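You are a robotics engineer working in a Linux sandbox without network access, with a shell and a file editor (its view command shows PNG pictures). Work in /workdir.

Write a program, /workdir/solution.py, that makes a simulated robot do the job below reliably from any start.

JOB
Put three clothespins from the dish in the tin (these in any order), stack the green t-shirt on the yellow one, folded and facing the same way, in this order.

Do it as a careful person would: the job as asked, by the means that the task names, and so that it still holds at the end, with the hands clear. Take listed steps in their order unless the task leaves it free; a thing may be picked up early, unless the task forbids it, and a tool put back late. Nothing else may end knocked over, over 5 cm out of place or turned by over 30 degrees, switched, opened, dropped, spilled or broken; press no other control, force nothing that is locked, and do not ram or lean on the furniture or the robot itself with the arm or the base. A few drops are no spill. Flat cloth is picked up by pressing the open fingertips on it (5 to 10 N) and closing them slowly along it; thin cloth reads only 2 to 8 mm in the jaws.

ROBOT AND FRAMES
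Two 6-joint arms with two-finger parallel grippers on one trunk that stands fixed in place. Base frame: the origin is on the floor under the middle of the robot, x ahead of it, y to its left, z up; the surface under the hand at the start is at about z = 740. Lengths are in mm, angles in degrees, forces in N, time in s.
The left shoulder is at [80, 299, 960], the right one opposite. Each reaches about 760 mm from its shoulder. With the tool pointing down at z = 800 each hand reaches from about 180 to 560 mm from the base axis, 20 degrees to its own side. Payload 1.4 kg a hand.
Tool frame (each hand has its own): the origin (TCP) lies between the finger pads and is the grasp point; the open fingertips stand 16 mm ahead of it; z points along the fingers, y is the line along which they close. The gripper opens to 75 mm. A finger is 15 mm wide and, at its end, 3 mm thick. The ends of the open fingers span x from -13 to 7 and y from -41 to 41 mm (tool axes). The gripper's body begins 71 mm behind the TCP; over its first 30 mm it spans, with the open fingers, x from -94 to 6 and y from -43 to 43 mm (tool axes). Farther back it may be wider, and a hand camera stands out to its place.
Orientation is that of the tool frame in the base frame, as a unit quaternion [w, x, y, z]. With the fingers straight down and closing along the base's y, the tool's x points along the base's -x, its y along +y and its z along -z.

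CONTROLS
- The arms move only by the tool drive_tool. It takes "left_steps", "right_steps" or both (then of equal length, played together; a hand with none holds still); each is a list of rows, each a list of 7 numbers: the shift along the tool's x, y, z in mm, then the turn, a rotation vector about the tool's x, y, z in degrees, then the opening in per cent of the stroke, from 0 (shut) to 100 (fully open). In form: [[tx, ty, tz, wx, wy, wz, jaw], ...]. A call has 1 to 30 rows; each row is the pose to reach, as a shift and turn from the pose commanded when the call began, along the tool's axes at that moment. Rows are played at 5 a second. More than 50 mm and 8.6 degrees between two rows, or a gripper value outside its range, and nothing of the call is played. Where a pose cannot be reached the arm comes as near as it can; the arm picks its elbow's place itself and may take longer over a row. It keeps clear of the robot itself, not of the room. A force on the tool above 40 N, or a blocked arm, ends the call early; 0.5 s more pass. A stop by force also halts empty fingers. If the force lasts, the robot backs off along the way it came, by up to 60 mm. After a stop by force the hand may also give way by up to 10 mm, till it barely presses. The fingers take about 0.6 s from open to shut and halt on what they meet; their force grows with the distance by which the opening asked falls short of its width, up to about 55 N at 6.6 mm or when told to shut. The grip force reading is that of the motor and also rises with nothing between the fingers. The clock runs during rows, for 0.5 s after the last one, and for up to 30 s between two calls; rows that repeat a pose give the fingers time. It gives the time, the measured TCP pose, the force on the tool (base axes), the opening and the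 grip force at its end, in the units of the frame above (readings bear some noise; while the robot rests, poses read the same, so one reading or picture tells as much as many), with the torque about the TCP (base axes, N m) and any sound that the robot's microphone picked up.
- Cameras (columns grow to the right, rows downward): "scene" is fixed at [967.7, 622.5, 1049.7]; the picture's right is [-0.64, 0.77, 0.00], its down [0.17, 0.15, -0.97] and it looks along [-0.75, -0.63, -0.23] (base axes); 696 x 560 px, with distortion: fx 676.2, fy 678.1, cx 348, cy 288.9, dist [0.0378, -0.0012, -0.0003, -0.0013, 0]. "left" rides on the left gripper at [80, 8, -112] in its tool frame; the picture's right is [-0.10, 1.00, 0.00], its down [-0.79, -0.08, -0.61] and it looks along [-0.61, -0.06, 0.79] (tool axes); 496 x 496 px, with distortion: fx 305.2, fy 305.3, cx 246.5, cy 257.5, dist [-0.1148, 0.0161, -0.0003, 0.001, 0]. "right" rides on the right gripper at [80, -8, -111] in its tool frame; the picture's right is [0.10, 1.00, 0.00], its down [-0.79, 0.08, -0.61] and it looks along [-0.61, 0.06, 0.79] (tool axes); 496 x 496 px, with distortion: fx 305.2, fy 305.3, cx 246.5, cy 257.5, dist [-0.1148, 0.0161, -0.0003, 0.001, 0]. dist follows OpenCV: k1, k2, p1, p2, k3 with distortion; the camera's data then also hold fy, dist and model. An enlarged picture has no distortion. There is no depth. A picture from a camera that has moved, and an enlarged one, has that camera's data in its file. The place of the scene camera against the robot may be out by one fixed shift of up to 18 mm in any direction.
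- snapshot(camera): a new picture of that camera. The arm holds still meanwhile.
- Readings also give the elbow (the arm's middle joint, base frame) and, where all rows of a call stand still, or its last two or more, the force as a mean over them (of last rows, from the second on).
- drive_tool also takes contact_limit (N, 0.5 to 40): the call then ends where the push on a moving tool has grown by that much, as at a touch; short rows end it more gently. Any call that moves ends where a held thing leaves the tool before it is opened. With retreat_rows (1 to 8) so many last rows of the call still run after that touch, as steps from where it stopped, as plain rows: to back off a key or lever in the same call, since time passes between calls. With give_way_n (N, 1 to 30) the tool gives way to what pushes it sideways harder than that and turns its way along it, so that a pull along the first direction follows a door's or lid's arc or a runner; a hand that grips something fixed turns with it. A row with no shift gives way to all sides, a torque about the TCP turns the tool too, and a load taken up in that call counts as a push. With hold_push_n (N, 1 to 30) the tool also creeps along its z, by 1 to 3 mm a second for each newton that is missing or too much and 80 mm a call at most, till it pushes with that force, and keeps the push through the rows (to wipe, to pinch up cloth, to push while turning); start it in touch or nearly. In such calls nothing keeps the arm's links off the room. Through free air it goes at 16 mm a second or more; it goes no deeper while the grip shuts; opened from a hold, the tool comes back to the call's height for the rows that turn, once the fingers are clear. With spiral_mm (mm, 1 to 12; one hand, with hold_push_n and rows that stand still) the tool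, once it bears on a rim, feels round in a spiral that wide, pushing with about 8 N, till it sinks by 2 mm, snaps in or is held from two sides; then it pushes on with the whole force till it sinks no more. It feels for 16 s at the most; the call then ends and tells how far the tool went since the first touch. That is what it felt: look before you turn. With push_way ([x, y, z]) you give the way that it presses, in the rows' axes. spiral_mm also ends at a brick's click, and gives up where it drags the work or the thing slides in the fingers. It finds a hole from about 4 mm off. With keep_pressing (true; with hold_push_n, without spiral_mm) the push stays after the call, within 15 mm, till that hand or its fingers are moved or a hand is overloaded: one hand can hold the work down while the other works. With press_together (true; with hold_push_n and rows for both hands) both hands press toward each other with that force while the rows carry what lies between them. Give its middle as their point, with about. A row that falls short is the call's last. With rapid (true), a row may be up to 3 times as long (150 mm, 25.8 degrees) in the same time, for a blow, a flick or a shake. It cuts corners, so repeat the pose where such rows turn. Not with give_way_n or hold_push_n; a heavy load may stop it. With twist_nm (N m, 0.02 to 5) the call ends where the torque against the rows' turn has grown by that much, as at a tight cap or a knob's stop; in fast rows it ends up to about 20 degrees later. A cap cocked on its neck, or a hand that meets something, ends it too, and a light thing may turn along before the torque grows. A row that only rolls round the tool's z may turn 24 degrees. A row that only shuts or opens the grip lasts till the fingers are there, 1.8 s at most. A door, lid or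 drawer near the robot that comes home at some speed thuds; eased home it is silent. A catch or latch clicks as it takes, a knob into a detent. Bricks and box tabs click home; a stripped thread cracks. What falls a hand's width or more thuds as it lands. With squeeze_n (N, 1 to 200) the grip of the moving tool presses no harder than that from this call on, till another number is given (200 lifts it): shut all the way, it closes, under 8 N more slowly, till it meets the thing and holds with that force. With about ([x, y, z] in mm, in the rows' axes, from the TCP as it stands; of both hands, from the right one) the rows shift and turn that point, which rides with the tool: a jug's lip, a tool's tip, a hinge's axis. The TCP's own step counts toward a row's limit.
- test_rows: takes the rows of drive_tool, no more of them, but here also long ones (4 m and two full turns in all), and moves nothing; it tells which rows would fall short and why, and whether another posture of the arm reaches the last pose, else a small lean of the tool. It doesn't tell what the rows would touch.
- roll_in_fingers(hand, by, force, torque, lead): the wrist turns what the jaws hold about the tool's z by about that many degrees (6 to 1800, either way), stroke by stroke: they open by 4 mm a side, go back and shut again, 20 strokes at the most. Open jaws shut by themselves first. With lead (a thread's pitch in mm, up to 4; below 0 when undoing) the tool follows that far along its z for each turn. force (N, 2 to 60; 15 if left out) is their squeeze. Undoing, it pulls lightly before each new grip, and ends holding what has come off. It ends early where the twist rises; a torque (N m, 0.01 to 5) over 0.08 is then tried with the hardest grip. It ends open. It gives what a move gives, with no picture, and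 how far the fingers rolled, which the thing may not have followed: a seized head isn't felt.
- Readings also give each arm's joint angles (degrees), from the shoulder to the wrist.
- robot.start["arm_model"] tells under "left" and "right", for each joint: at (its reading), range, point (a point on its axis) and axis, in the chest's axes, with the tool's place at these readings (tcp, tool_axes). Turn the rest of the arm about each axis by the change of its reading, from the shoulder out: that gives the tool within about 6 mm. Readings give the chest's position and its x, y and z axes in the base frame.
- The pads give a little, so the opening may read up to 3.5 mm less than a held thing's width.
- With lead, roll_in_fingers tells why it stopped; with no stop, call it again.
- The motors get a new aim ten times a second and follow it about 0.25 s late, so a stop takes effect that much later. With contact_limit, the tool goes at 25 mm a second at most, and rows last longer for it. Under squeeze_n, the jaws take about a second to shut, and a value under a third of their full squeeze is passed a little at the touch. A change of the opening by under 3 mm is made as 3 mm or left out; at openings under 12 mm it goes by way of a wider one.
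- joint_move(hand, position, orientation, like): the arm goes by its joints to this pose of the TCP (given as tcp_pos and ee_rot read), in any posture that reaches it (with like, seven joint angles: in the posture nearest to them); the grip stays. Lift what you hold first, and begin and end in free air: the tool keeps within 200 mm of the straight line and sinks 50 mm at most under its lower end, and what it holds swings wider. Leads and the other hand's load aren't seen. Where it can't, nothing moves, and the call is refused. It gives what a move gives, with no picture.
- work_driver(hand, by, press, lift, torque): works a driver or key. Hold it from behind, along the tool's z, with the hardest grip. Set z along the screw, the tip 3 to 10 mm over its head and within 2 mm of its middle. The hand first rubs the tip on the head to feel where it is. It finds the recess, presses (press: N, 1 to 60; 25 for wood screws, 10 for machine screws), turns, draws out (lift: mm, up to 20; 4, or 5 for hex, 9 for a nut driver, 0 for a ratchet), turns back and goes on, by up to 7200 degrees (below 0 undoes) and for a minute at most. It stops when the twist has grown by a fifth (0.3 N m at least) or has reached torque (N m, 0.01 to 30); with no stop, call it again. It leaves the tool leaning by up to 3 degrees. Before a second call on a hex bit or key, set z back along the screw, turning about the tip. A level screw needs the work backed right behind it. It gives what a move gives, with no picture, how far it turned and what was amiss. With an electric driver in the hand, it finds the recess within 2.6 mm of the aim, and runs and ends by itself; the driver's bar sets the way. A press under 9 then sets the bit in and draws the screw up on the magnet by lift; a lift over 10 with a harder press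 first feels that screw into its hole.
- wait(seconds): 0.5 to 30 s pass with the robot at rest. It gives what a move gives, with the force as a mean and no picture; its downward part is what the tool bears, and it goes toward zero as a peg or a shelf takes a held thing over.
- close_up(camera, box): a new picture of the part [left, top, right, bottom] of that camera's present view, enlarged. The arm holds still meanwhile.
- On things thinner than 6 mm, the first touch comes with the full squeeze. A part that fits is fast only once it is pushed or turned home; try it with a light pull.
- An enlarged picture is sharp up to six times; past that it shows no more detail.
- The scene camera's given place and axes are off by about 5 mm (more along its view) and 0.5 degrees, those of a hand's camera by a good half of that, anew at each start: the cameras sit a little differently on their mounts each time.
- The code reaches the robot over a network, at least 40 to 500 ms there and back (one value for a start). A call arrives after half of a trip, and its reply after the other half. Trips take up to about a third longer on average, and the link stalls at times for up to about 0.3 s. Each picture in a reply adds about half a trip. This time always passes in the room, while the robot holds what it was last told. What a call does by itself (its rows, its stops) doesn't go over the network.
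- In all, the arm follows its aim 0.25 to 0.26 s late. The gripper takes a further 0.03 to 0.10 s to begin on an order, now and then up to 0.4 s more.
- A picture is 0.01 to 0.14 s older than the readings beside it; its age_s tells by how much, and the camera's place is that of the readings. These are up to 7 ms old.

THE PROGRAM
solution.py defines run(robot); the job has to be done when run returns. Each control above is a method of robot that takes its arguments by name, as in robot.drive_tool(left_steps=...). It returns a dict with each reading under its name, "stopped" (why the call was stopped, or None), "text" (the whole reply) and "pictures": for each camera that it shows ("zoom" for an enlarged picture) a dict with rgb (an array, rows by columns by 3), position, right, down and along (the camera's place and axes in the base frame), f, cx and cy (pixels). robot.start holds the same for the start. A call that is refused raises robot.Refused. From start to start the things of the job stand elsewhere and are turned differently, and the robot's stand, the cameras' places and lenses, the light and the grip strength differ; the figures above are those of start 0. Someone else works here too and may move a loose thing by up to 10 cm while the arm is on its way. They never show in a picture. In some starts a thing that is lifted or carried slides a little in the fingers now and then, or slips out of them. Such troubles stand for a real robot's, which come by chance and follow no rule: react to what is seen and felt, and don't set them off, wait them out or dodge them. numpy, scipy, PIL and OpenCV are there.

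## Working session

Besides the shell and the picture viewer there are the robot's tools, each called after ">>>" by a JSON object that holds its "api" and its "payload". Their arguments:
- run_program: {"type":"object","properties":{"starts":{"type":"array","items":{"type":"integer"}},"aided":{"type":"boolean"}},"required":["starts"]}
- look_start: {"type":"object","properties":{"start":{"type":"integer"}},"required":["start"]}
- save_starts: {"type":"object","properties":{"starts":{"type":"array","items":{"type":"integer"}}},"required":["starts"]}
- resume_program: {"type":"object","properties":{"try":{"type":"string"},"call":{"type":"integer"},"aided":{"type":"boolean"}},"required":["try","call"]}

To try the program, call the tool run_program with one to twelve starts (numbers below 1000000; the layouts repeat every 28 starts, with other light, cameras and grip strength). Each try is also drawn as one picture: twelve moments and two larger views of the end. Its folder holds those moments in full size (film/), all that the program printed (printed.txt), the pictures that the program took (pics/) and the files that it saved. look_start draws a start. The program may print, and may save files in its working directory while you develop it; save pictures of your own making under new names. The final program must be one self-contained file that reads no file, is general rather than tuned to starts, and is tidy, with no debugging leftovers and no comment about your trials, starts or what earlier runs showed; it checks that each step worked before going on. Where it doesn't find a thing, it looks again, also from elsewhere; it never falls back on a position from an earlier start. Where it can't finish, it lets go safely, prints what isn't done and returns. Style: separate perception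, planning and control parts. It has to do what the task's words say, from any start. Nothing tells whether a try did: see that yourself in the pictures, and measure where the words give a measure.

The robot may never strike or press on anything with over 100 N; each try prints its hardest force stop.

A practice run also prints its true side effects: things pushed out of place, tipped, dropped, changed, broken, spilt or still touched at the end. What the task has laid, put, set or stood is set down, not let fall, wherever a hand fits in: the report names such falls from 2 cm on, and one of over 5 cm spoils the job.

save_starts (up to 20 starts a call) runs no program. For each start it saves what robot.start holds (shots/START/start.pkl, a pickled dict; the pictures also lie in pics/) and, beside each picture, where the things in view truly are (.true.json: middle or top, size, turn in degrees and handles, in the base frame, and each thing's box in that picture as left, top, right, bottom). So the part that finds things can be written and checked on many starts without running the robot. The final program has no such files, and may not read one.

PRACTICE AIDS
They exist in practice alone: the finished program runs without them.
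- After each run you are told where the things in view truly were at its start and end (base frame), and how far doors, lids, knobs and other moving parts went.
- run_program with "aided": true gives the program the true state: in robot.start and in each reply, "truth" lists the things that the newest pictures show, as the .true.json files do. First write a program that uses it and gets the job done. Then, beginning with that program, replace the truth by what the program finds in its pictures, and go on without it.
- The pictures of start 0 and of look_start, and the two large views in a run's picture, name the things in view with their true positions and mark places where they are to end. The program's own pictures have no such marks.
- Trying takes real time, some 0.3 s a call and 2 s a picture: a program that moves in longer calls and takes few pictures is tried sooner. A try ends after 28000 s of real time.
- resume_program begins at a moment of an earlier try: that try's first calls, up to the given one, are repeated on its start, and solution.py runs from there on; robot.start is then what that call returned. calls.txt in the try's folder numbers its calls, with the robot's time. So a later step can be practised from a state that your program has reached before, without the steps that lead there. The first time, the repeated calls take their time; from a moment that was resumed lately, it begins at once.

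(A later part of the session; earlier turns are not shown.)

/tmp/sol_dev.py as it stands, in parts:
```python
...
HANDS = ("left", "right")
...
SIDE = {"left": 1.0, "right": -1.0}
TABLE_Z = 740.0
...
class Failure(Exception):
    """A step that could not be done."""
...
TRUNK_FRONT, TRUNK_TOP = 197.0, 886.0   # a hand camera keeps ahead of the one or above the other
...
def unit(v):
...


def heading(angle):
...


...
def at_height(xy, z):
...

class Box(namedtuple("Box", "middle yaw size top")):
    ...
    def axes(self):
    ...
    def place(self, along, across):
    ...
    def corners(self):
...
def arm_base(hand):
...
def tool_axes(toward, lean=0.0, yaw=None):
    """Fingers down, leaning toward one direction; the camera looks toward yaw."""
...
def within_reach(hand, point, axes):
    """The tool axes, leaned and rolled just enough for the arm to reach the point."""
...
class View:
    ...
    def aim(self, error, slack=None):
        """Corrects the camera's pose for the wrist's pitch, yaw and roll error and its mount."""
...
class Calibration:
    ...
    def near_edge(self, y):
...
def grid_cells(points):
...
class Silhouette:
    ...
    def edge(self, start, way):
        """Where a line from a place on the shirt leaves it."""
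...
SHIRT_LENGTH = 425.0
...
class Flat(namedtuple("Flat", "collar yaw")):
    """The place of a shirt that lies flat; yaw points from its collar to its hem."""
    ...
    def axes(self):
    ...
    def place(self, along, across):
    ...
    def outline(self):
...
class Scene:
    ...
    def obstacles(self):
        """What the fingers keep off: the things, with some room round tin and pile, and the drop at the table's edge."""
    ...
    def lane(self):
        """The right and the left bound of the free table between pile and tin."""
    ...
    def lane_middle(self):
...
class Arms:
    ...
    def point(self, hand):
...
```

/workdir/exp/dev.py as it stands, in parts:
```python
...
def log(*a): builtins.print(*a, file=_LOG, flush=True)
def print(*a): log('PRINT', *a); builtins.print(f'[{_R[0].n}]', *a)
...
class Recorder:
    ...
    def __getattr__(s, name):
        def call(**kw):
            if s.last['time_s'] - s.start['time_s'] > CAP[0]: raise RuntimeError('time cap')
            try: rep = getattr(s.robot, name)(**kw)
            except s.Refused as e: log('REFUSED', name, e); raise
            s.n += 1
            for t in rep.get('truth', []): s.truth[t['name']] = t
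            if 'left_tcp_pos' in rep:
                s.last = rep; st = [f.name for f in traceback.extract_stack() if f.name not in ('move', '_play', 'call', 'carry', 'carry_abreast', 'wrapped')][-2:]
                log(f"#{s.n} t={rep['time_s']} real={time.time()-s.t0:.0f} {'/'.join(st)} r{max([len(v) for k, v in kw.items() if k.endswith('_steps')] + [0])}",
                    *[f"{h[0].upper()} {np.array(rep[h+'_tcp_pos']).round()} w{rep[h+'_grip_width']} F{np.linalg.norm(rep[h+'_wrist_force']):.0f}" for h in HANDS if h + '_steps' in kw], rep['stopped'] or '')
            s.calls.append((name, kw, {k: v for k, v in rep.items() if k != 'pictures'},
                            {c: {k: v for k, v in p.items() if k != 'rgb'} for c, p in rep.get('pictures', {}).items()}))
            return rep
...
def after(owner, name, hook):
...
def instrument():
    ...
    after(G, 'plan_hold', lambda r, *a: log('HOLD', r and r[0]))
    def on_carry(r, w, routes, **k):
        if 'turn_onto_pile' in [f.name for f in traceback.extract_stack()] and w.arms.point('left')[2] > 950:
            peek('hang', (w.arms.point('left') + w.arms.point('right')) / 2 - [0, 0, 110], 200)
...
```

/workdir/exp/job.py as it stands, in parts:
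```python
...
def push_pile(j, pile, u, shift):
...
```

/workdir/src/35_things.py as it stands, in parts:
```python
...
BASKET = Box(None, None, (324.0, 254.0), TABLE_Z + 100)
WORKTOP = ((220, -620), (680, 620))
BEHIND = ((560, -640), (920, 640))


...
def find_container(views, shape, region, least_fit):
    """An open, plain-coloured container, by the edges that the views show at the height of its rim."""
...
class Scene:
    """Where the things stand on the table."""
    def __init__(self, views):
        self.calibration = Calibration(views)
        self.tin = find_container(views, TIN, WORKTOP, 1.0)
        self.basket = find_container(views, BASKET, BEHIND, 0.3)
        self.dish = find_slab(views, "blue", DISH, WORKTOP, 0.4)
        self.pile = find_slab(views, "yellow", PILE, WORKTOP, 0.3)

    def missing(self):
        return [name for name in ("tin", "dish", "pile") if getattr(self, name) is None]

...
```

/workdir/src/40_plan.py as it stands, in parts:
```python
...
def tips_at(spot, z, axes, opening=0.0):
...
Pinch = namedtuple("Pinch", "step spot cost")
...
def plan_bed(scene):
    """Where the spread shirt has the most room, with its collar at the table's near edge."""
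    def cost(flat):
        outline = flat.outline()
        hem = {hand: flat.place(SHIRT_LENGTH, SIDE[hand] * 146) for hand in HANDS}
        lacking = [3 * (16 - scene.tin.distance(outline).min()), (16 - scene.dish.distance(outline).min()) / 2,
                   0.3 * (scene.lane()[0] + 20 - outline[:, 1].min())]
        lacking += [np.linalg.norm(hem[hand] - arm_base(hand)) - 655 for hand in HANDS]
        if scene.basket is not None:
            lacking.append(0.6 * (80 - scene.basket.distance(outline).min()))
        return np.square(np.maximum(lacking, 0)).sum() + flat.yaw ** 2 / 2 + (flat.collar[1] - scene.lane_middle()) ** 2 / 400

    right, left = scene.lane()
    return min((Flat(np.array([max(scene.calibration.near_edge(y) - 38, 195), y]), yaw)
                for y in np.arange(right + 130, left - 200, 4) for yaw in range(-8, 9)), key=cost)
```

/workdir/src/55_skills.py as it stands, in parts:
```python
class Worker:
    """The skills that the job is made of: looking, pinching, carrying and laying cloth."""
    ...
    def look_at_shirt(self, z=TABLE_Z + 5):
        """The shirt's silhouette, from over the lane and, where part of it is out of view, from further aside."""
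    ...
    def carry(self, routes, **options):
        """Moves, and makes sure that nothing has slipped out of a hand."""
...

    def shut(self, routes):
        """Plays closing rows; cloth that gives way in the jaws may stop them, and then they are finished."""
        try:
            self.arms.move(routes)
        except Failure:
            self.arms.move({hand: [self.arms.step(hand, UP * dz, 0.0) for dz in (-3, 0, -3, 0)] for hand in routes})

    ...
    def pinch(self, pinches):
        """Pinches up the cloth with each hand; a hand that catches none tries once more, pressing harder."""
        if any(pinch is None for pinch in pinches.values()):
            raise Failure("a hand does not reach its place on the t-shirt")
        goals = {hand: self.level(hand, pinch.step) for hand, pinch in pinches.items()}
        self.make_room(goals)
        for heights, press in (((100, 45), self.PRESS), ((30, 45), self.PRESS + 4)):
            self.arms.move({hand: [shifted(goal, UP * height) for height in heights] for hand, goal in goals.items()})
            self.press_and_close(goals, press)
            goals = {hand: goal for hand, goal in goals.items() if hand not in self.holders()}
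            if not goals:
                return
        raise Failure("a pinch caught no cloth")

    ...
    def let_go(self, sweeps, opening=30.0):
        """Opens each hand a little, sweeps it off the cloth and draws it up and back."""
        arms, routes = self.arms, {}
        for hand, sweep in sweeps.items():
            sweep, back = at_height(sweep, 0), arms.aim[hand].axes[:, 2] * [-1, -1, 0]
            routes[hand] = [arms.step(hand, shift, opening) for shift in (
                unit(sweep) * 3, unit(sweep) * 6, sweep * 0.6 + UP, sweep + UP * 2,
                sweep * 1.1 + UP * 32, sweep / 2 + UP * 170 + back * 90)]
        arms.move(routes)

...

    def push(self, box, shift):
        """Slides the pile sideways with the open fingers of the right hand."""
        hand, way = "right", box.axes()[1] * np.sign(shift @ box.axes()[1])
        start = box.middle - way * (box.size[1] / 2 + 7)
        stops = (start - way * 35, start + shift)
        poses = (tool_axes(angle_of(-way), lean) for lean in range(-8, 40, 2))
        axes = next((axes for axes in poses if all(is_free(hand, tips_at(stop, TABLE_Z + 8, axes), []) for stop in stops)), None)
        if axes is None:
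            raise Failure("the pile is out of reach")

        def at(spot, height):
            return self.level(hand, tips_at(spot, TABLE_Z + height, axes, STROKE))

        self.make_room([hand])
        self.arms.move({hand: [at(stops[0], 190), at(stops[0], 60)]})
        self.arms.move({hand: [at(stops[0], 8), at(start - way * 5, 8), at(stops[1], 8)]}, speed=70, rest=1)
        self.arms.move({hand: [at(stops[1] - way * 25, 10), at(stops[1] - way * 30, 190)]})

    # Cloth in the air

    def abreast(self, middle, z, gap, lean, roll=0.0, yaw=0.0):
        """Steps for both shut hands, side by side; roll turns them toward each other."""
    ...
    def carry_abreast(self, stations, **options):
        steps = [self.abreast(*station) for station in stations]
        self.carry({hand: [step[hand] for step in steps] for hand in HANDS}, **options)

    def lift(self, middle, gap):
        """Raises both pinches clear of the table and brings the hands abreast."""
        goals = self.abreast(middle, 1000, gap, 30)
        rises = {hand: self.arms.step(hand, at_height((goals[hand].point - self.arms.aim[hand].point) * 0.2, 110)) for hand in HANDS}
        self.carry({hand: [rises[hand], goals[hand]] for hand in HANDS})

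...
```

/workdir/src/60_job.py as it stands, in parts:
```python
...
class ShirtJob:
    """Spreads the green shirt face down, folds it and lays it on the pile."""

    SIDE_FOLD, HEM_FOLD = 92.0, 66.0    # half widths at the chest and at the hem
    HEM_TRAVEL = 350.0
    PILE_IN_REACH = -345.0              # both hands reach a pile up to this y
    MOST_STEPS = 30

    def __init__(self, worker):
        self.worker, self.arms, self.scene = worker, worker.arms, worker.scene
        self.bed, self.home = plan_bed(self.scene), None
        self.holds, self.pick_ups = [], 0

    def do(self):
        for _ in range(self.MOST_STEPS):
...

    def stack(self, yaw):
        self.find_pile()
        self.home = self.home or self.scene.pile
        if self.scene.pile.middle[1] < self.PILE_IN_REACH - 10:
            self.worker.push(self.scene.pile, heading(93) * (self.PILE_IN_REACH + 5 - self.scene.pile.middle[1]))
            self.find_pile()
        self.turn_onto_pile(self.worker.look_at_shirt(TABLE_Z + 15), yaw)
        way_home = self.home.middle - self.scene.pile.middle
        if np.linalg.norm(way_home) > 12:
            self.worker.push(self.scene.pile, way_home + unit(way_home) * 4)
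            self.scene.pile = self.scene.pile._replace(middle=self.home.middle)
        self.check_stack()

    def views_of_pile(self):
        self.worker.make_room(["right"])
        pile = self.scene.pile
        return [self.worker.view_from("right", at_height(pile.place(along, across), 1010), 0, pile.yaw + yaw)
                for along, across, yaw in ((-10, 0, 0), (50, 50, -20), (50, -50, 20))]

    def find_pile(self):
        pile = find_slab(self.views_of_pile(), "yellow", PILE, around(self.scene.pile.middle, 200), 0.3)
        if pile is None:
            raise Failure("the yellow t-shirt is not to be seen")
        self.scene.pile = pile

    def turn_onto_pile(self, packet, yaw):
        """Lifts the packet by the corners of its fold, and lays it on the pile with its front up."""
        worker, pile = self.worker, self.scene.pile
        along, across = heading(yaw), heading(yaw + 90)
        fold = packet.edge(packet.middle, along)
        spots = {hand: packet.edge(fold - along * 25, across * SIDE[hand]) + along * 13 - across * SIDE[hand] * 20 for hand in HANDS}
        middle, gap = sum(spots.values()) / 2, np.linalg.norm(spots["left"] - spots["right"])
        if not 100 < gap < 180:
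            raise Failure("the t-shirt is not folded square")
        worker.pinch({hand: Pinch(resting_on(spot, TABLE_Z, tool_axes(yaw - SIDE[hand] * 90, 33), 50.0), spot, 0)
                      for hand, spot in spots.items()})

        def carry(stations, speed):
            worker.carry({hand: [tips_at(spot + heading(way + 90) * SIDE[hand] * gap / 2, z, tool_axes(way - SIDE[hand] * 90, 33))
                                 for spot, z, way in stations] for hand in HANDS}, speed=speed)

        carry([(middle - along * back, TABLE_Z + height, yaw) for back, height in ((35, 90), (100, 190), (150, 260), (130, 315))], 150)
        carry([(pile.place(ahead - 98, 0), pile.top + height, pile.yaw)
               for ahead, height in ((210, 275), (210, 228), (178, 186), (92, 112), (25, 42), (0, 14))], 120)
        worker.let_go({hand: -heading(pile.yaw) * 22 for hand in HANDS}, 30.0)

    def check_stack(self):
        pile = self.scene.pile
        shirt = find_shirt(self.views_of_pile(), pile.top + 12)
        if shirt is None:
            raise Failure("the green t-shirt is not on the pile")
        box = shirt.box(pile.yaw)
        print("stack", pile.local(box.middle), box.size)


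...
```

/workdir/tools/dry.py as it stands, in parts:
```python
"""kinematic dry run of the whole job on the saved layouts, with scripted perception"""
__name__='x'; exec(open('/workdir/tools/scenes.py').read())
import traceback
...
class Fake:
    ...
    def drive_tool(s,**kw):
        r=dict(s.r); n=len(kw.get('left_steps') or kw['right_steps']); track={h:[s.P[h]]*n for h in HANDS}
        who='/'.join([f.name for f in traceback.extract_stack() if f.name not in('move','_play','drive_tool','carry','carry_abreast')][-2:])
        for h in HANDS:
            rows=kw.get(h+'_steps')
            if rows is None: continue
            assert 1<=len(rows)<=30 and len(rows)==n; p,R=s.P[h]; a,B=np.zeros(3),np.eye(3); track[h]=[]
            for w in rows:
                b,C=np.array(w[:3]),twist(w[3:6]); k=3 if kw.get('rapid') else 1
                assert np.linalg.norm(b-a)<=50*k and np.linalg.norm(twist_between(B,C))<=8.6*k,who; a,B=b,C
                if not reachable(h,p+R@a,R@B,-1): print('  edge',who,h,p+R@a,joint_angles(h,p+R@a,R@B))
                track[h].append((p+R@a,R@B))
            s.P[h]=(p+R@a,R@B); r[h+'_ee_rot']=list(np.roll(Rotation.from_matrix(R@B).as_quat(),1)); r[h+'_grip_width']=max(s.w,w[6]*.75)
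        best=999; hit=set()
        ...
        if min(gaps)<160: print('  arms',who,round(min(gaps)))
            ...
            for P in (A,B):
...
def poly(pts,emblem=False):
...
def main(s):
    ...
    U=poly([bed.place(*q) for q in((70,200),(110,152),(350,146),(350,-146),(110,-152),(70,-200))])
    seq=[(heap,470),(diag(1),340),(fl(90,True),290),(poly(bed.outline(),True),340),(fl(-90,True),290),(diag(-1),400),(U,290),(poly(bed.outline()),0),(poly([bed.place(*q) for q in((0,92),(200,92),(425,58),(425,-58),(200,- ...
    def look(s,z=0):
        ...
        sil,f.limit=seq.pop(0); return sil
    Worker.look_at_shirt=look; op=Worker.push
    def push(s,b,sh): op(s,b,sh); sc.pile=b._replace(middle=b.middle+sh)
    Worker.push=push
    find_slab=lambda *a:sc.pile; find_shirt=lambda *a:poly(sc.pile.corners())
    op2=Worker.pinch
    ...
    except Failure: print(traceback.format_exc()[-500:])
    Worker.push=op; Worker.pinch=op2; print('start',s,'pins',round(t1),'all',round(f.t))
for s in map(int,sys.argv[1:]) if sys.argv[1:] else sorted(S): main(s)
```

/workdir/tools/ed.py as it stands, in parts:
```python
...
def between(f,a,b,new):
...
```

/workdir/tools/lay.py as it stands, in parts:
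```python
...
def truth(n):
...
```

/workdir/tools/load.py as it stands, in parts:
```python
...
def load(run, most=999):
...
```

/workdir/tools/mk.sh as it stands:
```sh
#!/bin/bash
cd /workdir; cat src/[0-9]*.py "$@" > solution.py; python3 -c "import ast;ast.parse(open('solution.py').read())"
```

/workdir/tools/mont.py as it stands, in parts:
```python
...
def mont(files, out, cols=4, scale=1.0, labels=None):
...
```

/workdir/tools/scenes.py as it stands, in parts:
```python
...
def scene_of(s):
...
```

```bash
cd /workdir; cat > /tmp/e.py <<'E'
import sys; sys.path.insert(0,'/workdir/tools'); from ed import *
sub('55_skills.py','(((100, 45), self.PRESS)','(((75, 45), self.PRESS)')
sub('55_skills.py','.point) * 0.2, 110))','.point) * 0.3, 90))')
sub('55_skills.py','''            sweep, back = at_height(sweep, 0), arms.aim[hand].axes[:, 2] * [-1, -1, 0]
''','''            sweep, back = at_height(sweep, 0), arms.aim[hand].axes[:, 2] * [-1, -1, 0]
            sweep[0] = max(sweep[0], min(TRUNK_FRONT + 35 - arms.aim[hand].point[0], -5))
''')
sub('40_plan.py','''        if scene.basket is not None:
            lacking''','''        lacking.append(0.5 * (235 - flat.collar[0]))
        if scene.basket is not None:
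            lacking''')
between('40_plan.py','    return min((Flat(np.array([max(scene',None,'''    return min((Flat(np.array([max(scene.calibration.near_edge(y) - 38, 195) + ahead, y]), yaw) for ahead in (0, 20, 40)
                for y in np.arange(right + 130, left - 200, 4) for yaw in range(-8, 9, 2)), key=cost)


def hold_fold(middle, z, yaw, gap, opening=0.0):
    """Both hands at the corners of a packet's fold, leaning toward each other."""
    return {hand: tips_at(middle + heading(yaw + 90) * SIDE[hand] * gap / 2, z, tool_axes(yaw - SIDE[hand] * 90, 29), opening)
            for hand in HANDS}


def plan_lay_on_pile(pile, gap):
    """The way of the hands that sets a hanging packet's collar on the pile's far end and draws its fold to the near end."""
    return [hold_fold(pile.place(ahead - 98, 0), pile.top + height, pile.yaw, gap)
            for ahead, height in ((205, 262), (205, 225), (176, 186), (92, 112), (25, 42), (0, 14))]


def plan_pile_shift(pile, gap):
    """The shift toward the lane that brings the pile within the reach of both hands."""
    for distance in range(0, 260, 5):
        shift = heading(93) * distance
        try:
            for steps in plan_lay_on_pile(pile._replace(middle=pile.middle + shift), gap):
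                for hand, step in steps.items():
                    within_reach(hand, step.point, step.axes)
        except Failure:
            continue
        return shift
    raise Failure("the pile is out of reach")


''')
sub('55_skills.py','''        steps = [self.abreast(*station) for station in stations]
        self.carry({hand: [step[hand] for step in steps] for hand in HANDS}, **options)''','''        self.carry_both([self.abreast(*station) for station in stations], **options)''')
sub('55_skills.py','''    def shut(self''','''    def carry_both(self, pairs, **options):
        self.carry({hand: [pair[hand] for pair in pairs] for hand in HANDS}, **options)

    def shut(self''')
sub('60_job.py','''    PILE_IN_REACH = -345.0              # both hands reach a pile up to this y
''','')
between('60_job.py','    def stack(self, yaw):','    def views_of_pile(','''    def stack(self, yaw):
        middle, gap = self.find_fold(self.worker.look_at_shirt(TABLE_Z + 15), yaw)
        if self.fetch_pile(gap):
            middle, gap = self.find_fold(self.worker.look_at_shirt(TABLE_Z + 15), yaw)
        self.turn_onto_pile(middle, yaw, gap)
        self.return_pile()
        self.check_stack()

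    def find_fold(self, packet, yaw):
        """The middle between the two places at which to take the packet's fold, and their distance."""
        along, across = heading(yaw), heading(yaw + 90)
        below = packet.edge(packet.middle, along) - along * 25
        left, right = (packet.edge(below, across * side) for side in (1, -1))
        width = np.linalg.norm(left - right)
        if not 135 < width < 220:
            raise Failure("the t-shirt is not folded square")
        return (left + right) / 2 + along * 13, max(width - 38, 118)

    def fetch_pile(self, gap):
        """Finds the pile and slides it within reach; tells whether it had to be slid."""
        for pushes in range(4):
            self.find_pile()
            shift = plan_pile_shift(self.scene.pile, gap - 10)
            if not shift.any():
                return pushes > 0
            self.worker.push(self.scene.pile, shift + unit(shift) * 10)
        raise Failure("the pile does not come within reach")

    def return_pile(self):
        way_home = self.home - self.scene.pile.middle
        if np.linalg.norm(way_home) > 25:
            self.worker.push(self.scene.pile, way_home + unit(way_home) * 4)

''')
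sub('60_job.py','''        self.scene.pile = pile

''','''        self.scene.pile = pile
        if self.home is None:
            self.home = pile.middle

''')
between('60_job.py','    def turn_onto_pile(','    def check_stack(','''    def turn_onto_pile(self, middle, yaw, gap):
        """Lifts the packet by the corners of its fold, and lays it on the pile with its front up."""
        worker, pile = self.worker, self.scene.pile
        worker.pinch({hand: Pinch(step, step.point[:2], 0) for hand, step in hold_fold(middle, TABLE_Z + 3, yaw, gap, 50.0).items()})
        worker.carry_both([hold_fold(middle - heading(yaw) * back, TABLE_Z + height, yaw, gap)
                           for back, height in ((35, 90), (100, 190), (135, 255), (115, 305))], speed=150)
        worker.carry_both(plan_lay_on_pile(pile, gap), speed=120)
        worker.let_go({hand: -heading(pile.yaw) * 22 for hand in HANDS}, 30.0)

''')
sub('55_skills.py','''    def push(self, box, shift):
        """Slides the pile sideways with the open fingers of the right hand."""
        hand, way = "right", box.axes()[1] * np.sign(shift @ box.axes()[1])''','''    def push_pile(self, shift):
        """Slides the pile sideways with the open fingers of the right hand."""
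        hand, box = "right", self.scene.pile
        way = box.axes()[1] * np.sign(shift @ box.axes()[1])''')
sub('55_skills.py','''at(stops[1] - way * 30, 190)]})
''','''at(stops[1] - way * 30, 190)]})
        self.scene.pile = box._replace(middle=box.middle + shift)
''')
sub('60_job.py','self.worker.push(self.scene.pile, shift','self.worker.push_pile(shift'); sub('60_job.py','self.worker.push(self.scene.pile, way_home','self.worker.push_pile(way_home')
between('tools/dry.py','    Worker.look_at_shirt=look;','    find_slab=','    Worker.look_at_shirt=look\n')
sub('tools/dry.py','Worker.push=op; ','')
sub('tools/dry.py','(poly(R(0,225,79)),0)]','(poly(R(0,225,79)),0),(poly(R(0,225,79)),0)]')
sub('tools/dry.py',"'carry','carry_abreast')","'carry','carry_abreast','carry_both')")
sub('exp/dev.py',"'carry', 'carry_abreast', 'wrapped')","'carry', 'carry_abreast', 'carry_both', 'wrapped')")
sub('exp/dev.py',"    def on_carry(","    after(G, 'plan_pile_shift', lambda r, p, g: log('SHIFT', r, p.middle, p.yaw, g, _R[0].truth.get('folded yellow t-shirt')))\n    def on_carry(")
E
python3 /tmp/e.py && tools/mk.sh exp/dev.py;  (timeout 500 python3 tools/dry.py 0 1 2 4 6 9 > /tmp/d1 2>&1 & timeout 500 python3 tools/dry.py 12 15 19 23 26 27 > /tmp/d2 2>&1; wait); cat /tmp/d1 /tmp/d2 | grep -v '^stack\|  near\|  pinch sp' | cut -c1-170
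```

```text
  arms pinch/pinch 157
  arms pinch/press_and_close 157
  arms press_and_close/shut 154
  arms stack/turn_onto_pile 157
start 0 pins 80 all 458
  pinch fold_in {'right': (array([ 386.3, -229.9]), 166)}
  arms pinch/pinch 159
  arms pinch/press_and_close 159
  arms press_and_close/shut 156
  arms stack/turn_onto_pile 159
start 1 pins 81 all 429
  arms pinch/pinch 156
  arms pinch/press_and_close 156
  arms press_and_close/shut 153
  arms stack/turn_onto_pile 156
start 2 pins 78 all 448
  arms pinch/pinch 155
  arms spread/lift 155
  arms pinch/pinch 146
  arms pinch/pinch 157
  arms pinch/press_and_close 157
  arms press_and_close/shut 154
  arms stack/turn_onto_pile 157
start 4 pins 81 all 442
  hit spread/lift {135}
  arms pinch/pinch 152
  arms spread/lift 151
  arms pinch/pinch 149
  arms pinch/pinch 156
  arms pinch/press_and_close 156
  arms press_and_close/shut 153
  arms stack/turn_onto_pile 156
  arms stack/turn_onto_pile 160
  arms stack/turn_onto_pile 159
  arms turn_onto_pile/let_go 159
start 6 pins 80 all 412
  arms pinch/pinch 144
  arms spread/lift 153
  arms pinch/pinch 157
  arms pinch/press_and_close 157
  arms press_and_close/shut 154
  arms stack/turn_onto_pile 157
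  arms stack/turn_onto_pile 160
  arms turn_onto_pile/let_go 160
start 9 pins 75 all 426
  arms pinch/pinch 144
  arms spread/lift 149
  hit spread/lay_away {324}
  hit lay_away/let_go {324}
  arms pinch/pinch 130
  arms pinch/press_and_close 159
  hit spread/lay_away {324}
  hit lay_away/let_go {324}
  hit pinch/pinch {324}
  arms fold_over/let_go 154
  arms pinch/pinch 156
  arms pinch/press_and_close 156
  arms press_and_close/shut 153
  arms stack/turn_onto_pile 156
  arms stack/turn_onto_pile 159
  arms stack/turn_onto_pile 156
  arms turn_onto_pile/let_go 156
start 12 pins 79 all 411
  arms pinch/pinch 151
  arms spread/lift 146
  arms fold_over/let_go 138
  arms pinch/pinch 157
  arms pinch/press_and_close 157
  arms press_and_close/shut 154
  hit press_and_close/shut {229}
  arms stack/turn_onto_pile 157
start 15 pins 79 all 464
  arms pinch/pinch 159
  arms pinch/press_and_close 159
  arms press_and_close/shut 156
  hit press_and_close/shut {229}
  arms stack/turn_onto_pile 159
start 19 pins 80 all 454
  arms pinch/pinch 144
  arms spread/lift 149
  arms pinch/pinch 152
  arms spread/lift 158
  pinch fold_hem {'left': (array([648.8, 177.7]), 45), 'right': (array([615.7, 119.3]), 237)}
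  arms pinch/pinch 155
  arms pinch/press_and_close 155
  arms press_and_close/shut 154
  arms fold_hem/fold_over 151
  arms fold_over/let_go 148
  arms pinch/pinch 157
  arms pinch/press_and_close 157
  arms press_and_close/shut 154
  arms stack/turn_onto_pile 157
  arms stack/turn_onto_pile 157
  arms turn_onto_pile/let_go 157
start 23 pins 80 all 413
  arms pinch/pinch 154
  arms spread/lift 155
  arms fold_over/let_go 155
  arms pinch/pinch 157
  arms pinch/press_and_close 157
  arms press_and_close/shut 154
  hit press_and_close/shut {229}
  arms stack/turn_onto_pile 157
start 26 pins 80 all 446
  hit spread/lay_away {324}
  hit lay_away/let_go {324}
  pinch fold_in {'right': (array([ 378.7, -212.8]), 176)}
  arms pinch/pinch 157
  arms pinch/press_and_close 157
  arms press_and_close/shut 154
  hit press_and_close/shut {229}
  arms stack/turn_onto_pile 157
start 27 pins 80 all 452
```

```bash
cd /workdir; cat > /tmp/e.py <<'E'
import sys; sys.path.insert(0,'/workdir/tools'); from ed import *
between('40_plan.py','        hem = {hand: flat.place(','    right, left = scene.lane()\n    return min((Flat','''        lacking = [3 * (16 - scene.tin.distance(outline).min()), (16 - scene.dish.distance(outline).min()) / 2,
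                   0.3 * (scene.lane()[0] + 20 - outline[:, 1].min()), 0.4 * (235 - flat.collar[0])]
        lacking += [np.linalg.norm(flat.place(SHIRT_LENGTH, SIDE[hand] * 60) - arm_base(hand)) - 675 for hand in HANDS]
        if scene.basket is not None:
            lacking.append(0.8 * (80 - scene.basket.distance(outline).min()))
        return np.square(np.maximum(lacking, 0)).sum() + flat.yaw ** 2 / 2 + (flat.collar[1] - scene.lane_middle() / 2) ** 2 / 400

''')
E
python3 /tmp/e.py; cat > /tmp/b.py <<'E'
__name__='x'; exec(open('/workdir/tools/scenes.py').read())
ims=[]
for s in sorted(S):
    sc=scene_of(s); t=time.time(); bed=plan_bed(sc); o=bed.outline()
    print(s,bed.collar,bed.yaw,'tin',round(sc.tin.distance(o).min()),'dish',round(sc.dish.distance(o).min()),'basket',round(sc.basket.distance(o).min()),'pile',round(o[:,1].min()-sc.lane()[0]),'reach',[round(np.linalg.norm(bed.place(425,SIDE[h]*60)-arm_base(h))) for h in HANDS],round(time.time()-t,1))
    im=np.full((410,660,3),255,np.uint8)
    for b in sc.obstacles(): cv2.polylines(im,[grid_cells(b.corners()).astype(np.int32)],True,(0,0,0))
    cv2.polylines(im,[grid_cells(o).astype(np.int32)],True,(0,160,0)); ims.append(np.ascontiguousarray(im[::-1,::-1][60:380,90:600]))
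mont(ims,'v/a.jpg',5,.65,sorted(S))
E
python3 /tmp/b.py
```

```text
0 [234.8 -68.6] 8 tin 13 dish 97 basket 43 pile 0 reach [638, 647] 0.2
1 [242.6 -76.5] 8 tin 16 dish 40 basket 73 pile -40 reach [649, 651] 0.1
2 [233. -25.] 8 tin 13 dish 0 basket 61 pile 28 reach [621, 662] 0.3
4 [237.4 -37.4] 2 tin 19 dish 47 basket 80 pile 87 reach [655, 642] 0.4
6 [236.2  54.2] 6 tin 16 dish 37 basket 57 pile 33 reach [609, 694] 0.3
9 [232.4  87. ] 0 tin 17 dish 3 basket 67 pile 65 reach [617, 681] 0.4
12 [195.  71.] 8 tin 12 dish 52 basket 24 pile 32 reach [559, 675] 0.3
15 [ 240.  -137.7] 8 tin 18 dish 7 basket 74 pile 44 reach [673, 630] 0.3
19 [234.4 -58.1] 8 tin 13 dish 95 basket 52 pile -16 reach [634, 650] 0.2
20 [ 233.8 -112.9] 8 tin 16 dish 94 basket 72 pile 16 reach [656, 631] 0.3
23 [215. 159.] -4 tin 15 dish 29 basket 71 pile 121 reach [594, 683] 0.5
25 [239.5  -5. ] 2 tin 25 dish 34 basket 83 pile 35 reach [645, 656] 0.3
26 [ 242.6 -126.1] 8 tin 14 dish 38 basket 39 pile 28 reach [670, 636] 0.3
27 [238.8 -67.8] 8 tin 12 dish 52 basket 43 pile -40 reach [642, 651] 0.1
```

View /workdir/v/a.jpg

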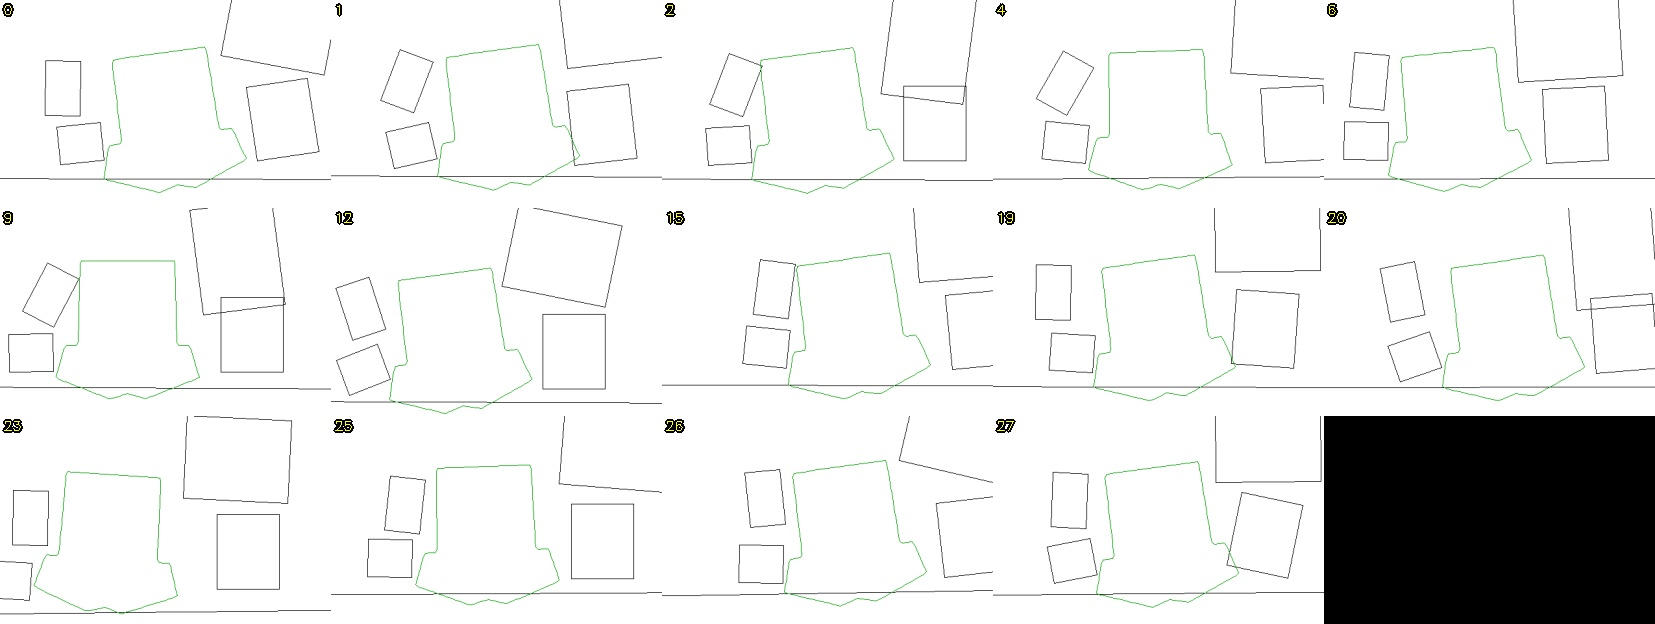

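```bash
cd /workdir; cat > /tmp/e.py <<'E'
import sys; sys.path.insert(0,'/workdir/tools'); from ed import *
sub('35_things.py','''        self.basket = find_container(views, BASKET, BEHIND, 0.3)
''','')
sub('35_things.py','''PILE, WORKTOP, 0.3)
''','''PILE, WORKTOP, 0.3)
        behind = ((560 if self.pile is None else self.pile.middle[0] + 266, -640), (920, 640))
        self.basket = find_container(views, BASKET, behind, 0.3)
''')
sub('35_things.py','BEHIND = ((560, -640), (920, 640))\n','')
E
python3 /tmp/e.py; cat > /tmp/b.py <<'E'
exec(open('/workdir/tools/load.py').read())
for s in sys.argv[1:]:
    V,T=load('runs/020_start'+s,12); sc=Scene(V); print(s,sc.basket[:2],T.get('washing basket',{}).get('centre'),T.get('washing basket',{}).get('yaw'),plan_bed(sc))
E
(timeout 300 python3 /tmp/b.py 2 6 0 & timeout 300 python3 /tmp/b.py 9 4 26; wait); tools/mk.sh exp/dev.py
```

```text
9 (array([ 720., -284.]), np.float64(-78.5)) [728.0, -280.0, 790.0] -80.0 Flat(collar=array([234.4,  83. ]), yaw=0)
4 (array([ 722., -422.]), np.float64(87.25)) [722.0, -429.0, 790.0] -94.0 Flat(collar=array([238.1, -38.7]), yaw=2)
26 (array([ 754., -480.]), np.float64(76.0)) [757.0, -490.0, 790.0] -106.0 Flat(collar=array([ 238.4, -128.6]), yaw=8)
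2 (array([ 728., -406.]), np.float64(86.25)) [732.0, -407.0, 790.0] -95.0 Flat(collar=array([236., -25.]), yaw=4)
6 (array([ 742., -252.]), np.float64(2.5)) [712.0, -281.0, 790.0] -86.0 Flat(collar=array([239.,  45.]), yaw=6)
0 (array([ 754., -388.]), np.float64(80.75)) [761.0, -399.0, 790.0] -101.0 Flat(collar=array([237.3, -70.6]), yaw=8)
```

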